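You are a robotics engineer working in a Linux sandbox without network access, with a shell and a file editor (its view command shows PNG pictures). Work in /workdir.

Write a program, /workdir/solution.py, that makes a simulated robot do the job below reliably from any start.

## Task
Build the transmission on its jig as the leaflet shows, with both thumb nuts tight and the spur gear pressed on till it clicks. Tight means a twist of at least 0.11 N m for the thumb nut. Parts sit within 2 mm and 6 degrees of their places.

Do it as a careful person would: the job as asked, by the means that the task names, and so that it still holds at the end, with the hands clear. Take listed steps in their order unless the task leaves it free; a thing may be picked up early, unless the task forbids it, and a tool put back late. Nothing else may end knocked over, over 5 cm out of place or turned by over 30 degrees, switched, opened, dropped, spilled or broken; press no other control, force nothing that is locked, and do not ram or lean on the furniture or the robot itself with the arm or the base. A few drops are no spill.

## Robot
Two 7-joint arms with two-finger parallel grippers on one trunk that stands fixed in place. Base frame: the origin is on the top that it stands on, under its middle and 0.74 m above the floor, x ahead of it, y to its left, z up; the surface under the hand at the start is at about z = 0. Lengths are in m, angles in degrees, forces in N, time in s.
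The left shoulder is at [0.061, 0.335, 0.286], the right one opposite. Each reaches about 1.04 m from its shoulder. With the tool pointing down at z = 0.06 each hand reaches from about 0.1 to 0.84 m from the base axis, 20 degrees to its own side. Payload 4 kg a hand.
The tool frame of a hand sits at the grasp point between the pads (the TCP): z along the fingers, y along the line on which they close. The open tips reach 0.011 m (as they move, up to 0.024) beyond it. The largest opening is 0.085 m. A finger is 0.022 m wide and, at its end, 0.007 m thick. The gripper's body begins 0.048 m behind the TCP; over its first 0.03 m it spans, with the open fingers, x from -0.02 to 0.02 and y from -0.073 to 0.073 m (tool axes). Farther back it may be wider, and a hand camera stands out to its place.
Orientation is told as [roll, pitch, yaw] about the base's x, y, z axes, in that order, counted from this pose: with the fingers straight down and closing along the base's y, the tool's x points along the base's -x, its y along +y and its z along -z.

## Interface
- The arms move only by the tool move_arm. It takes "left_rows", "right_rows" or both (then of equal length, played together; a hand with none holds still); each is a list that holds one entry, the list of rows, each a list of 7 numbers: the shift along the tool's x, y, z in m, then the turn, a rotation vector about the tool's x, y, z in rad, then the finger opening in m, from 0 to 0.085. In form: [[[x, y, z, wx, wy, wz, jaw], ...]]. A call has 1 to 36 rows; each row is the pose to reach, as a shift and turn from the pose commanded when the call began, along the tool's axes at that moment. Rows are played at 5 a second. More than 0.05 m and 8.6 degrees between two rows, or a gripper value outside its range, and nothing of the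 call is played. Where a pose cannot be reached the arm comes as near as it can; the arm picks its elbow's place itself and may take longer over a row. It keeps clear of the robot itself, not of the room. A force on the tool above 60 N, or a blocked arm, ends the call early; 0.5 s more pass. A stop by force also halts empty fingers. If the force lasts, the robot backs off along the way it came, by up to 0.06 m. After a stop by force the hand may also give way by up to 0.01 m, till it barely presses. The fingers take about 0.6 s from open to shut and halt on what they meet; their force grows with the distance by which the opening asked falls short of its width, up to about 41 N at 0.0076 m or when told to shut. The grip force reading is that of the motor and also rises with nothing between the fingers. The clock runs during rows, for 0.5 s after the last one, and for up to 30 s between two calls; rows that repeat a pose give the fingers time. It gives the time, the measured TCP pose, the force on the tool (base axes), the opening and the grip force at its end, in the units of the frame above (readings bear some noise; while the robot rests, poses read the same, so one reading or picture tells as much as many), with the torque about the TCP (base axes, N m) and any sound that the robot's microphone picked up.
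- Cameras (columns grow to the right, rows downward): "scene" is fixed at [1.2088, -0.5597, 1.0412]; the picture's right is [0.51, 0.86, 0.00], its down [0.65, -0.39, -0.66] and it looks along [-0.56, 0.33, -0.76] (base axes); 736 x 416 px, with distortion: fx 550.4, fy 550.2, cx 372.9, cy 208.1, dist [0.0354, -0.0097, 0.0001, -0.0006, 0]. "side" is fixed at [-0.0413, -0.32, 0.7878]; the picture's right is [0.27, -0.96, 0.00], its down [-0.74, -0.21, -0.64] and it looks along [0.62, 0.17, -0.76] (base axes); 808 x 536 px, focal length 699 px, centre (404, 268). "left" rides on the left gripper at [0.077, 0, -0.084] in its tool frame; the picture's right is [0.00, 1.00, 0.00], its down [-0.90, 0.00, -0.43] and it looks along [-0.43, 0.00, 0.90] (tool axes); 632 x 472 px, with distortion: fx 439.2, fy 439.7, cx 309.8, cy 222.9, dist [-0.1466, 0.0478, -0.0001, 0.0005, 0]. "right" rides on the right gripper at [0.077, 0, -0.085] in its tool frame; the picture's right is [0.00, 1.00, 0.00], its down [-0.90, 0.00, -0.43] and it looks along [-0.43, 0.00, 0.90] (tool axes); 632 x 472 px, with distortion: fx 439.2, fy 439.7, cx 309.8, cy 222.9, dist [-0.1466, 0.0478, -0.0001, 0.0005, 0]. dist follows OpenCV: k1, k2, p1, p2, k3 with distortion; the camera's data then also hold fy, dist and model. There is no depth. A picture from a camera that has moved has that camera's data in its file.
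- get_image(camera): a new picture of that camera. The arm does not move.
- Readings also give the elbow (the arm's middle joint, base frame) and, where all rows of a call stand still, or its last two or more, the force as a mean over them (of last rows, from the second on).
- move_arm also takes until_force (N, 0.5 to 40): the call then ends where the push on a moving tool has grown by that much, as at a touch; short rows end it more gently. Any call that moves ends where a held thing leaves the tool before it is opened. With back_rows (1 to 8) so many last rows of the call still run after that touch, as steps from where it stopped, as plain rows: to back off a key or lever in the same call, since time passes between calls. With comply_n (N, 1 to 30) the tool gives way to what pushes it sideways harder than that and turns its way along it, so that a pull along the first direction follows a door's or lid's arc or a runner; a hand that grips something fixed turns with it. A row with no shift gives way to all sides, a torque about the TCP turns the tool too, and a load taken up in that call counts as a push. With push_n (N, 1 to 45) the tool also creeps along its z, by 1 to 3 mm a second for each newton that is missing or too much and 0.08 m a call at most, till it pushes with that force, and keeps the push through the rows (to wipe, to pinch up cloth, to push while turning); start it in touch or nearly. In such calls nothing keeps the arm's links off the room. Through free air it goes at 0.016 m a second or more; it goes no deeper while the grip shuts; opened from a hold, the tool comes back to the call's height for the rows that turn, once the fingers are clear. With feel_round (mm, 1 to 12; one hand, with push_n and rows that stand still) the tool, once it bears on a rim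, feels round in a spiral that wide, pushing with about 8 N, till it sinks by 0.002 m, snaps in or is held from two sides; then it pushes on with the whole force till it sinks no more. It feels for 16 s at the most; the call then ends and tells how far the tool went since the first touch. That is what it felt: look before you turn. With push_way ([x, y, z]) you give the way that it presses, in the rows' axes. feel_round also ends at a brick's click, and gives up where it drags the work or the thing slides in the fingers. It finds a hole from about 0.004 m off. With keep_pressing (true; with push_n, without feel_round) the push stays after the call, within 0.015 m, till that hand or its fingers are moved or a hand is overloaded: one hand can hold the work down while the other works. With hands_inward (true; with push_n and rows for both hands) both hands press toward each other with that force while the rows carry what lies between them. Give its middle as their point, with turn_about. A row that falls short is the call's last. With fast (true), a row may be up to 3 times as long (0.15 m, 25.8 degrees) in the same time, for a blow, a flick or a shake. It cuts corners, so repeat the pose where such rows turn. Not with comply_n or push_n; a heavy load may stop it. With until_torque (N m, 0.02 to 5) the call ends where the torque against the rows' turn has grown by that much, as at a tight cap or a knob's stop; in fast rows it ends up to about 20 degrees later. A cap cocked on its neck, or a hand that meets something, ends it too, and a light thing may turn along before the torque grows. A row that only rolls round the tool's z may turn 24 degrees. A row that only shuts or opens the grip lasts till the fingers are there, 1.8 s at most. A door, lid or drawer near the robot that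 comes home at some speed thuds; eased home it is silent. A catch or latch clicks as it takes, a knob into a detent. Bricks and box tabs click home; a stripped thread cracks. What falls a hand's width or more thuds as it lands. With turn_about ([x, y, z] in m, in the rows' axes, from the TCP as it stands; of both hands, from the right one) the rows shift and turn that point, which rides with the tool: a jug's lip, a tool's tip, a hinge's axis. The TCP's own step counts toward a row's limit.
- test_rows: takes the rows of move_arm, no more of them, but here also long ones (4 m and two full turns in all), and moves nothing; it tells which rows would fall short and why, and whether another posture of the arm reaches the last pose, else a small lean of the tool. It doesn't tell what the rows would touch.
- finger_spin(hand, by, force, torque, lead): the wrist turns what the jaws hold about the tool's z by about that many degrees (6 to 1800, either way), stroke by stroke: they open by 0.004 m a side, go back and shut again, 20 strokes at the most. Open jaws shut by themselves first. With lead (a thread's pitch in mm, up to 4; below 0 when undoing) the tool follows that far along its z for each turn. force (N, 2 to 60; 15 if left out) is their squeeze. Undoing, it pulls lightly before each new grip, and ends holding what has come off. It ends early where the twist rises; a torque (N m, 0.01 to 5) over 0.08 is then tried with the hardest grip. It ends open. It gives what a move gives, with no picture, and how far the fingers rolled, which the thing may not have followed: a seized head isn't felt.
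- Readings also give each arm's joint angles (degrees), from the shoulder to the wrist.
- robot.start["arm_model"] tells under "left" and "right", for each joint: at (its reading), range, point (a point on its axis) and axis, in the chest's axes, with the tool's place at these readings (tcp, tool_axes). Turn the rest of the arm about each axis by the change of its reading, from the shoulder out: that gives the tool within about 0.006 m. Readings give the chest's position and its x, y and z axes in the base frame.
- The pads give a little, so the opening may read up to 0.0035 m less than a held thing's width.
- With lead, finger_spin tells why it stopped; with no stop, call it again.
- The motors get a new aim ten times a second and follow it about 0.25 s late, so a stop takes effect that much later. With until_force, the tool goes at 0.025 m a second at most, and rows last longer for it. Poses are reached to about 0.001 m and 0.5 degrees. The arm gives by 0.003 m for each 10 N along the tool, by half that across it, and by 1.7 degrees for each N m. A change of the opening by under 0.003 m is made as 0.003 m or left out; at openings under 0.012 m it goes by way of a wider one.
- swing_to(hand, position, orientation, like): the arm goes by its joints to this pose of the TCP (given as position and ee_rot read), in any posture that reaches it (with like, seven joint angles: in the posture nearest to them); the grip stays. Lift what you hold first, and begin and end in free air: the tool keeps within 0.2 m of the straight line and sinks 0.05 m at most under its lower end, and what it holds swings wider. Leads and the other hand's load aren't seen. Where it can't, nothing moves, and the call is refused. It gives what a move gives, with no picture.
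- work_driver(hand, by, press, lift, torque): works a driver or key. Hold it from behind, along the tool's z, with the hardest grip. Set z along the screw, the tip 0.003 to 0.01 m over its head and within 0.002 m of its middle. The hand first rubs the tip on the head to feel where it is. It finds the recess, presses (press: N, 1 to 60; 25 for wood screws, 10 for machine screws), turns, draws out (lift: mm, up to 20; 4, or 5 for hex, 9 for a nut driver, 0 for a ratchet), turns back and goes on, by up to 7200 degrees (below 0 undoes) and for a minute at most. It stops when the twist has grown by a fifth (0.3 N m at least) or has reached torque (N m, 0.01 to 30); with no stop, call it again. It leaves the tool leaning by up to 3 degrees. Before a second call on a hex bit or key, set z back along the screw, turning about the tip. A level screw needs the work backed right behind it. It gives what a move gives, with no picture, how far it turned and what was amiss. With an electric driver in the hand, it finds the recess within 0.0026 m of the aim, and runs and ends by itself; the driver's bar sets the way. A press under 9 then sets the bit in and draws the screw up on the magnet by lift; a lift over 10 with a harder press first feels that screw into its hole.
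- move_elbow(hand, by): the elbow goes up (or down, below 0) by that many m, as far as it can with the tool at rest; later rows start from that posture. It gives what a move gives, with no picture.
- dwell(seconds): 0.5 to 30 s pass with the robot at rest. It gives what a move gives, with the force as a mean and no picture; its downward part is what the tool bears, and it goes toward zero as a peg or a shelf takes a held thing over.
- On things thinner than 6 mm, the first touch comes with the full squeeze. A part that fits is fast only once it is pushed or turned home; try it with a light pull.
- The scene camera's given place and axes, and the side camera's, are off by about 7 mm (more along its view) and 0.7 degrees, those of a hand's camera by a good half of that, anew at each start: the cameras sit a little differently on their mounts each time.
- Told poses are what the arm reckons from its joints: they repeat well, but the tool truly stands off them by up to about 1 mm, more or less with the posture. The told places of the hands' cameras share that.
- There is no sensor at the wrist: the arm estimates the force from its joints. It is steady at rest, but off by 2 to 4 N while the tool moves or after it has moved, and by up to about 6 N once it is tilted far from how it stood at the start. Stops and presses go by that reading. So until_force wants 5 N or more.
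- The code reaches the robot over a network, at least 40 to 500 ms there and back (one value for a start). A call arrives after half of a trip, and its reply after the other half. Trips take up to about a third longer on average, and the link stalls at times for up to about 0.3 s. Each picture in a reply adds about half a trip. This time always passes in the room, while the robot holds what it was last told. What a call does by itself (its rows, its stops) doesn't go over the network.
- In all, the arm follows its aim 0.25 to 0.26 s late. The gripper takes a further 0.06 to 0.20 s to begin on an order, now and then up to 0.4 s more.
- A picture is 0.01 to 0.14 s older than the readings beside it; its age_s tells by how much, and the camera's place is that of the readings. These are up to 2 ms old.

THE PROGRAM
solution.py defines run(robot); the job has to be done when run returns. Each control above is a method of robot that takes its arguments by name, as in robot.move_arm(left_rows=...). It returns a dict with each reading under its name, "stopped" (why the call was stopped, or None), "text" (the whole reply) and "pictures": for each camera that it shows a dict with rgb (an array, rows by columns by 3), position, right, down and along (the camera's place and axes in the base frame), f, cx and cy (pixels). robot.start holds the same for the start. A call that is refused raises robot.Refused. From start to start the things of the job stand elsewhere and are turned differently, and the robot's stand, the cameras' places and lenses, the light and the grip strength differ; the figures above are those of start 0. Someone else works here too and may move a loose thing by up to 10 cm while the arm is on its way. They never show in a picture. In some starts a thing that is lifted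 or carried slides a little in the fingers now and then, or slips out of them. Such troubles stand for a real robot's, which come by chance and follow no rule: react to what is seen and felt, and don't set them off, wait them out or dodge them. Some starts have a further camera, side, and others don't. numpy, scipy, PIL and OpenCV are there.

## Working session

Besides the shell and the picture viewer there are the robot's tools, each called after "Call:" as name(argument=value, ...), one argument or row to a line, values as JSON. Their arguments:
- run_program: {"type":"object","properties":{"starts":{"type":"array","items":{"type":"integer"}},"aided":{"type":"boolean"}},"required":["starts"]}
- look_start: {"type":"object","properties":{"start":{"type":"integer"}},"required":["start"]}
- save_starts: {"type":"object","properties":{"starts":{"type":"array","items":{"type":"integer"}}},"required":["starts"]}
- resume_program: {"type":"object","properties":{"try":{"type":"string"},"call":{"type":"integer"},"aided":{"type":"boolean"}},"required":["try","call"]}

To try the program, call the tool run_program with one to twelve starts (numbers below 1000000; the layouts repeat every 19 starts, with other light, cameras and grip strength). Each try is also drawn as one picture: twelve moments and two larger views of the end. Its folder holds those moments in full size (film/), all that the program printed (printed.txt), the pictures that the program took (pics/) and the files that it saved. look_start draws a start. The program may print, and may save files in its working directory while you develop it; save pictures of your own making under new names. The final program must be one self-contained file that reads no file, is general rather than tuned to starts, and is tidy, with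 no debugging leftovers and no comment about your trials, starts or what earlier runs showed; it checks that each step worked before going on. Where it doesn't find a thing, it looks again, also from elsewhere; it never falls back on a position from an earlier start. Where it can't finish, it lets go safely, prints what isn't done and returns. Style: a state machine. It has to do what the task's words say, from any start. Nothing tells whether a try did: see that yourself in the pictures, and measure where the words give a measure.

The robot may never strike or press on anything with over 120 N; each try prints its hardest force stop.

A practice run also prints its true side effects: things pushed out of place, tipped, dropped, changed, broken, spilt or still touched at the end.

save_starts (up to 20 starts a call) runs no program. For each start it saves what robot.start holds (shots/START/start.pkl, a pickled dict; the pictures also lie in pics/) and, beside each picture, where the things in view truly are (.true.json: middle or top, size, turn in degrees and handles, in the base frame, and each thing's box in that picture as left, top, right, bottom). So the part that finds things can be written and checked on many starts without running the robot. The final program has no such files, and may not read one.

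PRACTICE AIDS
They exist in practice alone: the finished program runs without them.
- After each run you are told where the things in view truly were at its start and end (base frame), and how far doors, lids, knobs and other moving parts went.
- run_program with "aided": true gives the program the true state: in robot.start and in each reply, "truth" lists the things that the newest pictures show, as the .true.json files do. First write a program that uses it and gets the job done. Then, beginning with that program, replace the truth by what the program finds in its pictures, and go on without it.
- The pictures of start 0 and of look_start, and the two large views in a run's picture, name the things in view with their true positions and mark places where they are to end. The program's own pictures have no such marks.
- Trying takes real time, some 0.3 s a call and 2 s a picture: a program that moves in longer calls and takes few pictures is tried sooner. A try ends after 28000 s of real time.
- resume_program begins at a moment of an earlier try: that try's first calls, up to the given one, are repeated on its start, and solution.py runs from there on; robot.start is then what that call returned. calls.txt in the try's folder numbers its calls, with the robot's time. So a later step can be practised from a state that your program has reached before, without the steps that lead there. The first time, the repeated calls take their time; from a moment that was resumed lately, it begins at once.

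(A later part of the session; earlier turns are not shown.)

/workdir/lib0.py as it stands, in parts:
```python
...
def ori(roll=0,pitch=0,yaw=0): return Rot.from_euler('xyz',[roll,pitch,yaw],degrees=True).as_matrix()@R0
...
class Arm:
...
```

View /workdir/v/a.png

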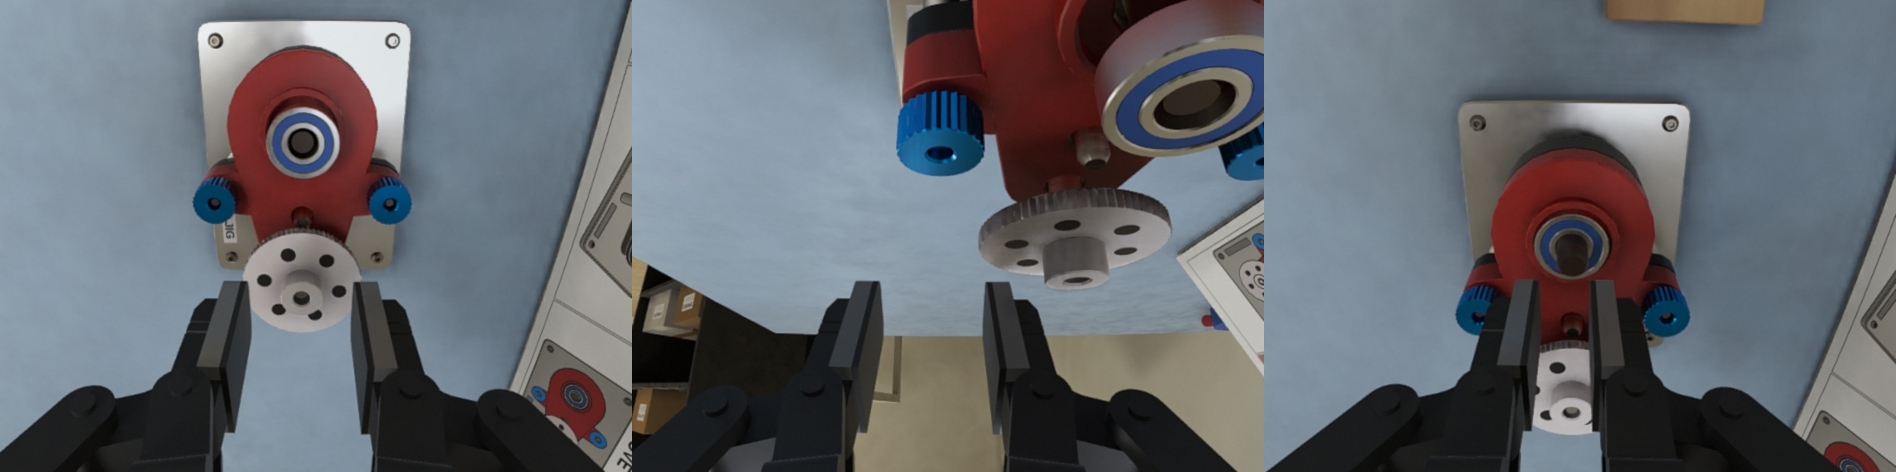

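```bash
cd /workdir
cat lib0.py > solution.py; cat >> solution.py <<'EOF'
def tip(g): return (24.3-(56-np.sqrt(56**2-(g*500-6.3)**2)))/1000
def run(robot):
    A=Arm(robot,'right')
    T={}
    for t in robot.start['truth']: T.setdefault(t['name'],[]).append(t)
    J=np.array([0.5146,-0.070])
    def say(tag):
        l=A.last;print(tag,l['time_s'],np.round((np.array(l['right_position'])-A.p)*1000,1),l['right_position'],l['right_ee_rot'],l['right_ft_force'],l['right_torque'][2],l['right_finger_gap'],round(l['right_joint angles'][6]),[x[:60] for x in l['text'].split('\n') if not x.startswith(('left','right_','right joints','chest','time','stops so'))])
    def go(*a,**k): A.go(*a,verbose=False,**k)
    def raw(d,n=1,hold=0,**k):
        rows=A.rows(A.p+d,A.R,A.jaw,step=np.linalg.norm(d)/n+1e-9);A.last=robot.move_arm(right_rows=[rows+[rows[-1]]*hold],**k);A.p=A.p+d
    def truth(n):
        r=robot.get_image(camera='right');print('  truth',[(t['centre'],t['tilt'],t['yaw']) for t in r['truth'] if t['name']==n])
    def pick(c,ztip,w,name,yaw=0,extra=0.014):
        go([A.p[0],A.p[1],0.14]);go([c[0],c[1],0.14],ori(0,0,yaw),min(0.085,w+extra))
        go([c[0],c[1],ztip+tip(w)],step=0.025,hold=1);go(A.p,jaw=0.0,hold=3)
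        go([c[0],c[1],0.14])
    def place(xy,zfree,zgoal,w,name,F=12,rel=0.006,yaw=0):
        go([xy[0],xy[1],0.14],ori(0,0,yaw));go([xy[0],xy[1],zfree],step=0.02,hold=2)
        go([xy[0],xy[1],zgoal],until_force=F);say(name+' down')
        if rel:
            go(A.p,jaw=w+rel,hold=2);go([xy[0],xy[1],0.13])
    go([0.55,-0.07,0.2],ori(0,0,-30));go([0.55,-0.07,0.14],hold=1);say('a')
    for d in ([.3,0,0],[.3,0,0],[.3,0,0],[-.3,0,0],[-.5,0,0],[0,.3,0],[0,.3,0],[0,-.5,0],[0,0,0],[0,0,-1],[0,0,-1]):
        raw(np.array(d)/1000);say(str(d))
    for k in range(4): raw(np.array([0,0,-0.005]),2);say('down5')
    raw(np.array([0,0,0.02]),2);say('up')
    for k in range(3): raw(np.array([0,0,-0.007]),1,until_force=6);say('down7f')
    pick(T['large ball bearing'][0]['centre'],0.005,0.028,'b1')
    place(J,0.067,0.05,0.028,'b1',F=6,rel=0);truth('large ball bearing')
    for k in range(5): raw(np.array([0,0,-0.0025]));say('b1 push')
    raw(np.array([0,0,0.008]));go(A.p,jaw=0.034,hold=2);go([*J,0.13]);truth('large ball bearing')
    pick(T['differential gear'][0]['centre'],0.037,0.011,'diff');place(J,0.061+0.041,0.07,0.011,'diff');truth('differential gear')
    pick([0.293,0.091],0.005,0.028,'b2');place(J,0.029+0.085,0.07,0.028,'b2',F=6,rel=0);truth('large ball bearing')
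    for k in range(8): raw(np.array([0,0,-0.0025]));say('b2 push')
    go(A.p,jaw=0.034,hold=2);go([*J,0.14]);truth('large ball bearing')
    s=J+[0.03,-0.038]
    pick(T['thumb nut'][1]['centre'],0.004,0.019,'n');place(s,0.028+0.075,0.08,0.019,'n',F=6,rel=0,yaw=20);truth('thumb nut')
    for k in range(5):
        n=12;st=np.radians(23.9);dz=0.0015*23.9/360
        rows=[[0,0,0,0,0,0,0.016]]*(2 if k else 0)+[[0,0,dz*i,0,0,st*i,0.016] for i in range(1,n+1)]
        A.last=robot.move_arm(right_rows=[rows],**({'until_torque':0.15} if k>2 else {}));say('stroke')
        rows=[[0,0,0,0,0,0,0.027]]*2+[[0,0,0,0,0,-st*i,0.027] for i in range(1,n+1)]
        A.last=robot.move_arm(right_rows=[rows]);say('back');truth('thumb nut')
EOF
```

```text
(no output)
```

Call:
run_program(
  starts=[9],
  aided=true,
)

```text
start 9: the program ran to its end; ended at 160 s after 94 calls; force stops 0; side effects: none; picture: runs/009_start9/film.png
truly, at the start (base frame, m): differential gear middle [0.4, -0.271, 0.029], turned 0.0 degrees; idler gear middle [0.263, -0.157, 0.02], turned -99.0 degrees; top shaft middle [0.516, -0.168, 0.03], turned 109.0 degrees; large ball bearing middle [0.578, -0.189, 0.004], turned -34.0 degrees; large ball bearing middle [0.293, 0.091, 0.004], turned -16.0 degrees; gear cover middle [0.695, -0.178, 0.01], turned 152.0 degrees; thumb nut middle [0.589, 0.0, 0.007], turned 156.0 degrees; thumb nut middle [0.485, -0.151, 0.007], turned 32.0 degrees; spur gear middle [0.869, -0.047, 0.008], turned -180.0 degrees; leaflet middle [0.646, 0.183, 0.133], turned 3.0 degrees; gear block middle [0.35, -0.025, 0.011], turned 0.0 degrees
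truly, at the end (base frame, m): differential gear middle [0.515, -0.07, 0.05], turned 0.0 degrees; idler gear middle [0.263, -0.157, 0.02], turned -99.0 degrees; top shaft middle [0.516, -0.168, 0.03], turned 109.0 degrees; large ball bearing middle [0.514, -0.07, 0.033], turned -45.0 degrees; large ball bearing middle [0.293, 0.091, 0.004], turned -16.0 degrees; gear cover middle [0.695, -0.178, 0.01], turned 152.0 degrees; thumb nut middle [0.589, 0.0, 0.007], turned 156.0 degrees; thumb nut middle [0.544, -0.108, 0.067], turned -109.0 degrees; spur gear middle [0.869, -0.047, 0.008], turned -180.0 degrees; gear block middle [0.35, -0.025, 0.011], turned 0.0 degrees; leaflet middle [0.646, 0.183, 0.133], turned 3.0 degrees
9.8] -0.11 0.0 118 []
b2 push 87.3 [ 1.8  1.1 19.7] [0.516, -0.0684, 0.1031] [0.1, -0.3, -0.1] [-6.8, -5.1, 35.2] -0.06 0.0 118 []
SHORT ['time_s: 89.7', "right joints allow a turn about the tool's z of: [360.0, -70.0]"]
SHORT ['time_s: 90.7', "right joints allow a turn about the tool's z of: [360.0, -70.0]"]
  truth [([0.514, -0.07, 0.033], 0, -45.0), ([0.293, 0.091, 0.004], 0, -16.0)]
SHORT ['time_s: 103.7', "right joints allow a turn about the tool's z of: [360.0, -40.0]", "stopped in row 1 (right hand): the force on the tool changed by as much as was asked; the commanded pose now lies on the row's line, as far along as the tool got"]
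n down 103.7 [0. 0. 0.] [0.5435, -0.1081, 0.0901] [0.0, 0.3, 20.1] [-2.1, 0.3, 1.9] -0.1 0.0189 141 ['stopped in row 1 (right hand): the force on the tool changed']
  truth [([0.589, 0.0, 0.007], 0, 156.0), ([0.544, -0.108, 0.069], 0, 53.0)]
stroke 109.0 [ 0.7 -0.4 -0.7] [0.5442, -0.1085, 0.0894] [0.2, 0.1, 93.0] [-2.3, -2.6, -0.5] -0.14 0.0189 -74 []
back 114.4 [ 1.5 -0.3 -0.8] [0.545, -0.1084, 0.0893] [0.2, 0.1, 20.1] [0.8, 0.3, -0.7] -0.07 0.0273 137 []
  truth [([0.589, 0.0, 0.007], 0, 156.0), ([0.544, -0.108, 0.069], 0, 128.0)]
stroke 120.3 [ 0.9  0.6 -2.1] [0.5444, -0.1075, 0.088] [0.4, 0.2, 92.9] [-3.0, -0.2, -0.3] -0.06 0.0183 -70 []
back 126.7 [ 1.1 -0.1 -2.2] [0.5446, -0.1082, 0.0879] [0.0, 0.2, 20.1] [0.5, 0.0, -0.8] 0.02 0.0267 133 []
  truth [([0.589, 0.0, 0.007], 0, 156.0), ([0.544, -0.108, 0.068], 0, -162.0)]
stroke 132.7 [ 0.7  0.7 -3.3] [0.5442, -0.1074, 0.0868] [0.4, 0.2, 92.8] [-3.2, -0.6, 0.2] -0.15 0.0189 -70 []
back 138.6 [ 1.5 -0.6 -3.9] [0.545, -0.1087, 0.0862] [0.1, 0.1, 19.9] [0.3, -0.5, -0.7] -0.11 0.0273 133 []
  truth [([0.589, 0.0, 0.007], 0, 156.0), ([0.544, -0.108, 0.067], 0, -88.0)]
stroke 142.5 [ 1.1 -0.2 -3.7] [0.5446, -0.1083, 0.0864] [-0.2, 0.2, -73.4] [0.0, -0.3, -0.4] 0.02 0.0183 78 ['stopped in row 7 (right hand): the torque grew by the amount']
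back 146.9 [ 1.  -0.8 -4. ] [0.5445, -0.1089, 0.0861] [0.4, 0.1, 71.6] [0.1, 0.0, 0.7] -0.06 0.0267 176 ['right hand out of reach, approached as far as the arm can: r']
  truth [([0.589, 0.0, 0.007], 0, 156.0), ([0.544, -0.108, 0.067], 0, 180.0)]
stroke 153.3 [ 1.3 -0.3 -4.7] [0.5448, -0.1084, 0.0854] [-0.3, -0.5, 144.4] [-1.1, 1.1, -0.3] -0.13 0.0183 -24 []
back 159.4 [ 1.1 -0.2 -4.5] [0.5446, -0.1083, 0.0856] [0.2, -0.3, 71.2] [0.5, 1.3, 0.5] -0.11 0.0267 175 []
  truth [([0.589, 0.0, 0.007], 0, 156.0), ([0.544, -0.108, 0.067], 0, -109.0)]
```

```bash
cd /workdir; d=$(ls -d runs/*_start9 | tail -1); grep -v -E "^SHORT| grip " $d/printed.txt | cut -c1-200 | head -42
```

```text
a 3.7 [-0.6 -0.3 -0.1] [0.5494, -0.0703, 0.1399] [-0.1, 0.0, -29.8] [0.6, -0.5, -0.4] -0.2 0.0852 97 []
[0.3, 0, 0] 4.7 [-0.8 -0.2  0.3] [0.5495, -0.0702, 0.1403] [-0.1, 0.0, -29.8] [0.6, -0.3, -0.4] -0.21 0.0852 97 []
[0.3, 0, 0] 5.7 [ 0.  -0.6  0.2] [0.5506, -0.0706, 0.1402] [-0.1, 0.0, -29.8] [0.4, 0.0, -0.3] -0.11 0.0852 97 []
[0.3, 0, 0] 6.7 [-0.3 -0.5  0.3] [0.5506, -0.0705, 0.1403] [-0.1, 0.0, -29.8] [0.3, -0.2, -0.2] -0.11 0.0852 97 []
[-0.3, 0, 0] 7.7 [ 0.  -0.5  0.2] [0.5506, -0.0705, 0.1402] [-0.1, 0.0, -29.8] [0.4, -0.2, -0.3] -0.11 0.0852 97 []
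[-0.5, 0, 0] 8.7 [ 0.5 -0.5  0.2] [0.5506, -0.0705, 0.1402] [-0.1, 0.0, -29.8] [0.4, -0.1, -0.4] -0.11 0.0852 97 []
[0, 0.3, 0] 9.7 [-0.3  0.4  0.2] [0.5498, -0.0693, 0.1402] [-0.1, 0.0, -29.8] [0.0, -0.2, -0.3] -0.04 0.0852 97 []
[0, 0.3, 0] 10.7 [-0.2  0.   0.2] [0.5499, -0.0694, 0.1402] [-0.1, 0.0, -29.8] [0.0, -0.2, -0.3] -0.04 0.0852 97 []
[0, -0.5, 0] 11.7 [-0.2  0.5  0.2] [0.5499, -0.0694, 0.1402] [-0.1, 0.0, -29.8] [0.1, -0.2, -0.3] -0.04 0.0852 97 []
[0, 0, 0] 12.7 [-0.2  0.5  0.2] [0.5499, -0.0694, 0.1402] [-0.1, 0.0, -29.8] [0.1, -0.2, -0.2] -0.04 0.0852 97 []
[0, 0, -1] 13.7 [ 0.9  0.1 -0.1] [0.551, -0.0698, 0.1389] [-0.1, 0.0, -29.8] [-0.3, -0.1, -0.1] -0.07 0.0852 97 []
[0, 0, -1] 14.7 [1.  0.1 0.4] [0.5511, -0.0698, 0.1384] [-0.1, 0.0, -29.8] [-0.2, -0.2, -0.2] -0.08 0.0852 97 []
down5 15.9 [0.  0.1 0.5] [0.5501, -0.0698, 0.1335] [-0.1, 0.0, -29.8] [-0.8, 0.0, -0.4] -0.02 0.0852 97 []
down5 17.1 [ 0.  -0.1  0.5] [0.5501, -0.07, 0.1285] [-0.1, 0.0, -29.8] [-0.5, -0.1, 0.2] -0.08 0.0852 97 []
down5 18.3 [ 0.3  0.2 -0.2] [0.5504, -0.0697, 0.1228] [-0.1, 0.0, -29.8] [0.1, -0.1, 0.0] -0.08 0.0852 96 []
down5 19.5 [0.5 0.3 0.1] [0.5506, -0.0696, 0.1181] [-0.1, 0.0, -29.8] [-0.2, 0.2, 0.0] -0.11 0.0852 96 []
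up 20.7 [ 0.1 -0.3  0.7] [0.5502, -0.0702, 0.1387] [0.0, 0.0, -29.9] [0.0, 0.5, -1.0] 0.03 0.0852 96 []
down7f 21.8 [-0.1  0.5  0. ] [0.55, -0.0694, 0.131] [-0.1, 0.0, -29.8] [0.8, -0.3, -0.2] -0.04 0.0852 96 []
down7f 22.9 [-0.2 -0.1  0. ] [0.5499, -0.07, 0.124] [-0.1, 0.0, -29.8] [0.6, -0.4, 0.0] -0.06 0.0852 96 []
down7f 24.0 [ 0.4  0.  -0.1] [0.5505, -0.0699, 0.1169] [-0.1, 0.0, -29.8] [0.3, -0.3, 0.5] -0.02 0.0852 96 []
b1 down 38.8 [0. 0. 0.] [0.5137, -0.0684, 0.0631] [0.1, 0.2, 0.4] [-3.1, 1.4, 4.9] -0.07 0.0 116 ['stopped in row 1 (right hand): the force on the tool changed']
  truth [([0.514, -0.07, 0.035], 7, -45.0), ([0.293, 0.091, 0.004], 0, -16.0)]
b1 push 40.2 [ 1.2 -1.4  2.5] [0.5149, -0.0698, 0.0631] [0.2, 0.0, 0.2] [-2.2, 1.0, 7.0] -0.05 0.0 115 []
b1 push 41.2 [ 1.2 -1.5  4.8] [0.5149, -0.0699, 0.0629] [0.1, 0.0, 0.2] [-3.6, -0.2, 12.4] -0.02 0.0 115 []
b1 push 42.2 [ 1.2 -1.6  6.8] [0.5149, -0.07, 0.0624] [0.0, 0.0, 0.3] [-4.5, -1.0, 15.2] 0.01 0.0 115 []
b1 push 43.3 [ 1.4 -1.9  8.5] [0.5151, -0.0703, 0.0616] [-0.1, 0.0, 0.3] [-6.1, -3.0, 19.1] 0.0 0.0 115 []
b1 push 44.2 [ 1.4 -2.  10.9] [0.5151, -0.0704, 0.0615] [-0.1, 0.0, 0.3] [-7.0, -3.4, 22.4] 0.0 0.0 115 []
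  truth [([0.514, -0.07, 0.033], 0, -45.0), ([0.293, 0.091, 0.004], 0, -16.0)]
diff down 63.8 [0. 0. 0.] [0.5152, -0.0701, 0.0818] [-0.1, 0.1, -0.3] [-1.8, 1.2, 1.7] -0.18 0.0111 117 ['stopped in row 1 (right hand): the force on the tool changed']
  truth [([0.515, -0.07, 0.05], 0, 0.0)]
b2 down 78.8 [0. 0. 0.] [0.5142, -0.0695, 0.1034] [0.1, 0.2, -0.1] [-0.4, -0.1, 0.2] -0.07 0.0 118 ['stopped in row 1 (right hand): the force on the tool changed']
  truth [([0.514, -0.07, 0.033], 0, -45.0), ([0.293, 0.091, 0.004], 0, -16.0)]
b2 push 80.3 [0.1 0.1 2.5] [0.5143, -0.0694, 0.1034] [0.1, 0.2, -0.1] [-0.9, -0.6, 3.8] -0.1 0.0 118 []
b2 push 81.3 [0.8 0.3 4.7] [0.515, -0.0692, 0.1031] [0.1, 0.1, -0.1] [-2.1, -1.6, 9.2] -0.09 0.0 118 []
b2 push 82.3 [0.8 0.3 7.2] [0.515, -0.0692, 0.1031] [0.2, 0.1, -0.1] [-2.9, -1.5, 12.6] -0.13 0.0 118 []
b2 push 83.3 [1.1 0.4 9.6] [0.5153, -0.0691, 0.103] [0.2, 0.0, -0.1] [-3.8, -2.3, 17.8] -0.09 0.0 118 []
b2 push 84.3 [ 1.4  0.7 12.2] [0.5156, -0.0688, 0.1031] [0.2, 0.0, -0.1] [-4.6, -2.8, 21.5] -0.09 0.0 118 []
b2 push 85.3 [ 1.5  0.9 14.7] [0.5157, -0.0686, 0.1031] [0.1, -0.2, -0.1] [-5.0, -4.2, 26.8] -0.13 0.0 118 []
b2 push 86.3 [ 1.4  0.8 17.2] [0.5156, -0.0687, 0.1031] [0.2, -0.2, -0.1] [-5.6, -4.1, 29.8] -0.11 0.0 118 []
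b2 push 87.3 [ 1.8  1.1 19.7] [0.516, -0.0684, 0.1031] [0.1, -0.3, -0.1] [-6.8, -5.1, 35.2] -0.06 0.0 118 []
  truth [([0.514, -0.07, 0.033], 0, -45.0), ([0.293, 0.091, 0.004], 0, -16.0)]
n down 103.7 [0. 0. 0.] [0.5435, -0.1081, 0.0901] [0.0, 0.3, 20.1] [-2.1, 0.3, 1.9] -0.1 0.0189 141 ['stopped in row 1 (right hand): the force on the tool changed']
```

```bash
cd /workdir && ls && cat starts.txt | head -60
```

```text
ba.py
ba9.pkl
geo.py
lib0.py
mont.py
pics
runs
shots
solution.py
start0
starts.txt
t1.py
t2.py
t3.py
v
== 0 [0.4422, 0.1273, 0.309] [0.4649, -0.2814, 0.2987] [0.0, 0.0, 0.0] [0.1, -0.1, -0.1] [('scene', (416, 736), 550), ('right', (472, 632), 439), ('left', (472, 632), 439), ('side', (536, 808), 699)] [0.0001, -0.0002, 0.2859] [ 1.2088 -0.5597  1.0412]
    differential gear [0.257, -0.115, 0.025] [0.051, 0.051, 0.058] 147.0 41 [-0.016, 0.066] True
    idler gear [0.556, -0.009, 0.02] [0.029, 0.029, 0.04] 81.0 0 [0.0, 0.04] True
    top shaft [0.456, -0.184, 0.03] [0.019, 0.019, 0.059] 122.0 0 [0.0, 0.059] True
    large ball bearing [0.394, -0.229, 0.004] [0.028, 0.028, 0.008] -127.0 0 [0.0, 0.008] True
    large ball bearing [0.502, 0.031, 0.004] [0.028, 0.028, 0.008] -173.0 0 [0.0, 0.008] True
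    gear cover [0.683, -0.243, 0.01] [0.116, 0.093, 0.019] -118.0 0 [0.0, 0.019] True
    thumb nut [0.536, -0.234, 0.007] [0.019, 0.019, 0.013] -145.0 0 [0.0, 0.013] True
    thumb nut [0.569, 0.051, 0.007] [0.019, 0.019, 0.013] -69.0 0 [0.0, 0.013] True
    spur gear [0.755, -0.041, 0.008] [0.054, 0.054, 0.015] -138.0 0 [0.0, 0.015] True
    leaflet [0.561, 0.236, 0.133] [0.42, 0.193, 0.265] -6.0 0 [0.0, 0.265] True
    gear block [0.341, -0.025, 0.011] [0.17, 0.064, 0.022] 25.0 0 [0.0, 0.022] True
== 1 [0.4433, 0.1222, 0.3224] [0.4291, -0.1661, 0.304] [0.0, -0.1, 0.0] [-0.1, -0.1, -0.1] [('scene', (416, 736), 550), ('right', (472, 632), 439), ('left', (472, 632), 439), ('side', (536, 808), 735)] [-0.0001, 0.0001, 0.2858] [ 1.379  -0.416   1.0034]
    differential gear [0.437, -0.116, 0.029] [0.051, 0.051, 0.058] -24.0 0 [0.0, 0.058] True
    idler gear [0.369, -0.206, 0.02] [0.029, 0.029, 0.04] -132.0 0 [0.0, 0.04] True
    top shaft [0.447, 0.038, 0.03] [0.019, 0.019, 0.059] -103.0 0 [0.0, 0.059] True
    large ball bearing [0.732, -0.114, 0.004] [0.028, 0.028, 0.008] -68.0 0 [0.0, 0.008] True
    large ball bearing [0.393, 0.065, 0.004] [0.028, 0.028, 0.008] 151.0 0 [0.0, 0.008] True
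    gear cover [0.527, -0.237, 0.01] [0.116, 0.093, 0.019] -29.0 0 [0.0, 0.019] True
    thumb nut [0.615, 0.025, 0.007] [0.019, 0.019, 0.013] -145.0 0 [0.0, 0.013] True
    thumb nut [0.514, 0.03, 0.007] [0.019, 0.019, 0.013] 144.0 0 [0.0, 0.013] True
    spur gear [0.821, -0.161, 0.008] [0.054, 0.054, 0.015] -8.0 0 [0.0, 0.015] True
    leaflet [0.451, 0.217, 0.133] [0.42, 0.193, 0.265] 5.0 0 [0.0, 0.265] True
    gear block [0.35, -0.025, 0.011] [0.17, 0.064, 0.022] 0.0 0 [0.0, 0.022] True
== 2 [0.3621, 0.1009, 0.3717] [0.4663, -0.2793, 0.3502] [0.0, 0.0, -0.3] [0.0, 0.0, -0.1] [('scene', (416, 736), 542), ('right', (472, 632), 439), ('left', (472, 632), 439), ('side', (536, 808), 736)] [-0.0002, 0.0001, 0.2858] [-0.1655 -0.3792  0.6238]
    differential gear [0.337, -0.13, 0.029] [0.051, 0.051, 0.058] 31.0 0 [0.0, 0.058] True
    idler gear [0.438, -0.184, 0.02] [0.029, 0.029, 0.04] -161.0 0 [0.0, 0.04] True
    top shaft [0.242, -0.079, 0.03] [0.019, 0.019, 0.059] -154.0 0 [0.0, 0.059] True
    large ball bearing [0.501, 0.038, 0.004] [0.028, 0.028, 0.008] 102.0 0 [0.0, 0.008] True
    large ball bearing [0.554, 0.083, 0.004] [0.028, 0.028, 0.008] -79.0 0 [0.0, 0.008] True
    gear cover [0.772, -0.148, 0.01] [0.116, 0.093, 0.019] -41.0 0 [0.0, 0.019] True
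    thumb nut [0.582, -0.197, 0.007] [0.019, 0.019, 0.013] 18.0 0 [0.0, 0.013] True
    thumb nut [0.651, -0.057, 0.007] [0.019, 0.019, 0.013] 130.0 0 [0.0, 0.013] True
    spur gear [0.856, 0.092, 0.008] [0.054, 0.054, 0.015] -45.0 0 [0.0, 0.015] True
    leaflet [0.573, 0.232, 0.133] [0.42, 0.193, 0.265] -1.0 0 [0.0, 0.265] True
    gear block [0.35, -0.025, 0.011] [0.17, 0.064, 0.022] 0.0 0 [0.0, 0.022] True
== 3 [0.3553, 0.1231, 0.3725] [0.4832, -0.2494, 0.3255] [0.0, 0.0, 0.0] [0.0, -0.1, -0.1] [('scene', (416, 736), 391), ('right', (472, 632), 439), ('left', (472, 632), 439), ('side', (536, 808), 649)] [0.0001, -0.0001, 0.2861] [ 1.1461 -0.3355  0.7885]
    differential gear [0.306, -0.108, 0.029] [0.051, 0.051, 0.058] -79.0 0 [0.0, 0.058] True
    idler gear [0.47, -0.18, 0.02] [0.029, 0.029, 0.04] -110.0 0 [0.0, 0.04] True
    top shaft [0.705, -0.053, 0.03] [0.019, 0.019, 0.059] -78.0 0 [0.0, 0.059] True
    large ball bearing [0.402, 0.124, 0.004] [0.028, 0.028, 0.008] -30.0 0 [0.0, 0.008] True
    large ball bearing [0.553, 0.047, 0.004] [0.028, 0.028, 0.008] 72.0 0 [0.0, 0.008] True
    gear cover [0.671, -0.247, 0.01] [0.116, 0.093, 0.019] -55.0 0 [0.0, 0.019] True
    thumb nut [0.617, -0.144, 0.007] [0.019, 0.019, 0.013] -142.0 0 [0.0, 0.013] True
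    thumb nut [0.72, -0.081, 0.007] [0.019, 0.019, 0.013] 92.0 0 [0.0, 0.013] True
    spur gear [0.889, -0.079, 0.008] [0.054, 0.054, 0.015] -157.0 0 [0.0, 0.015] True
    gear block [0.4, -0.025, 0.011] [0.17, 0.064, 0.022] 0.0 0 [0.0, 0.022] True
    leaflet [0.668, 0.187, 0.133] [0.42, 0.193, 0.265] -2.0 0 [0.0, 0.265] True
== 4 [0.4357, 0.1459, 0.3022] [0.4026, -0.2222, 0.368] [0.0, 0.0, 0.0] [0.0, 0.0, 0.0] [('scene', (416, 736), 550), ('right', (472, 632), 439), ('left', (472, 632), 439), ('side', (536, 808), 675)] [-0.0, -0.0001, 0.2857] [ 1.4313 -0.6822  0.8246]
    differential gear [0.358, 0.019, 0.025] [0.051, 0.051, 0.058] 108.0 41 [-0.016, 0.066] True
    idler gear [0.624, 0.047, 0.02] [0.029, 0.029, 0.04] 15.0 0 [0.0, 0.04] True
    top shaft [0.442, -0.128, 0.03] [0.019, 0.019, 0.059] -6.0 0 [0.0, 0.059] True
    large ball bearing [0.264, -0.216, 0.004] [0.028, 0.028, 0.008] -25.0 0 [0.0, 0.008] True
    large ball bearing [0.325, -0.19, 0.004] [0.028, 0.028, 0.008] 77.0 0 [0.0, 0.008] True
    gear cover [0.701, -0.058, 0.01] [0.116, 0.093, 0.019] 87.0 0 [0.0, 0.019] True
    thumb nut [0.568, 0.031, 0.007] [0.019, 0.019, 0.013] 66.0 0 [0.0, 0.013] True
    thumb nut [0.608, -0.19, 0.007] [0.019, 0.019, 0.013] -129.0 0 [0.0, 0.013] True
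    spur gear [0.813, 0.133, 0.008] [0.054, 0.054, 0.015] 3.0 0 [0.0, 0.015] True
    leaflet [0.496, 0.231, 0.133] [0.42, 0.193, 0.265] -2.0 0 [0.0, 0.265] True
    gear block [0.296, -0.052, 0.011] [0.17, 0.064, 0.022] 2.0 0 [0.0, 0.022] True
```

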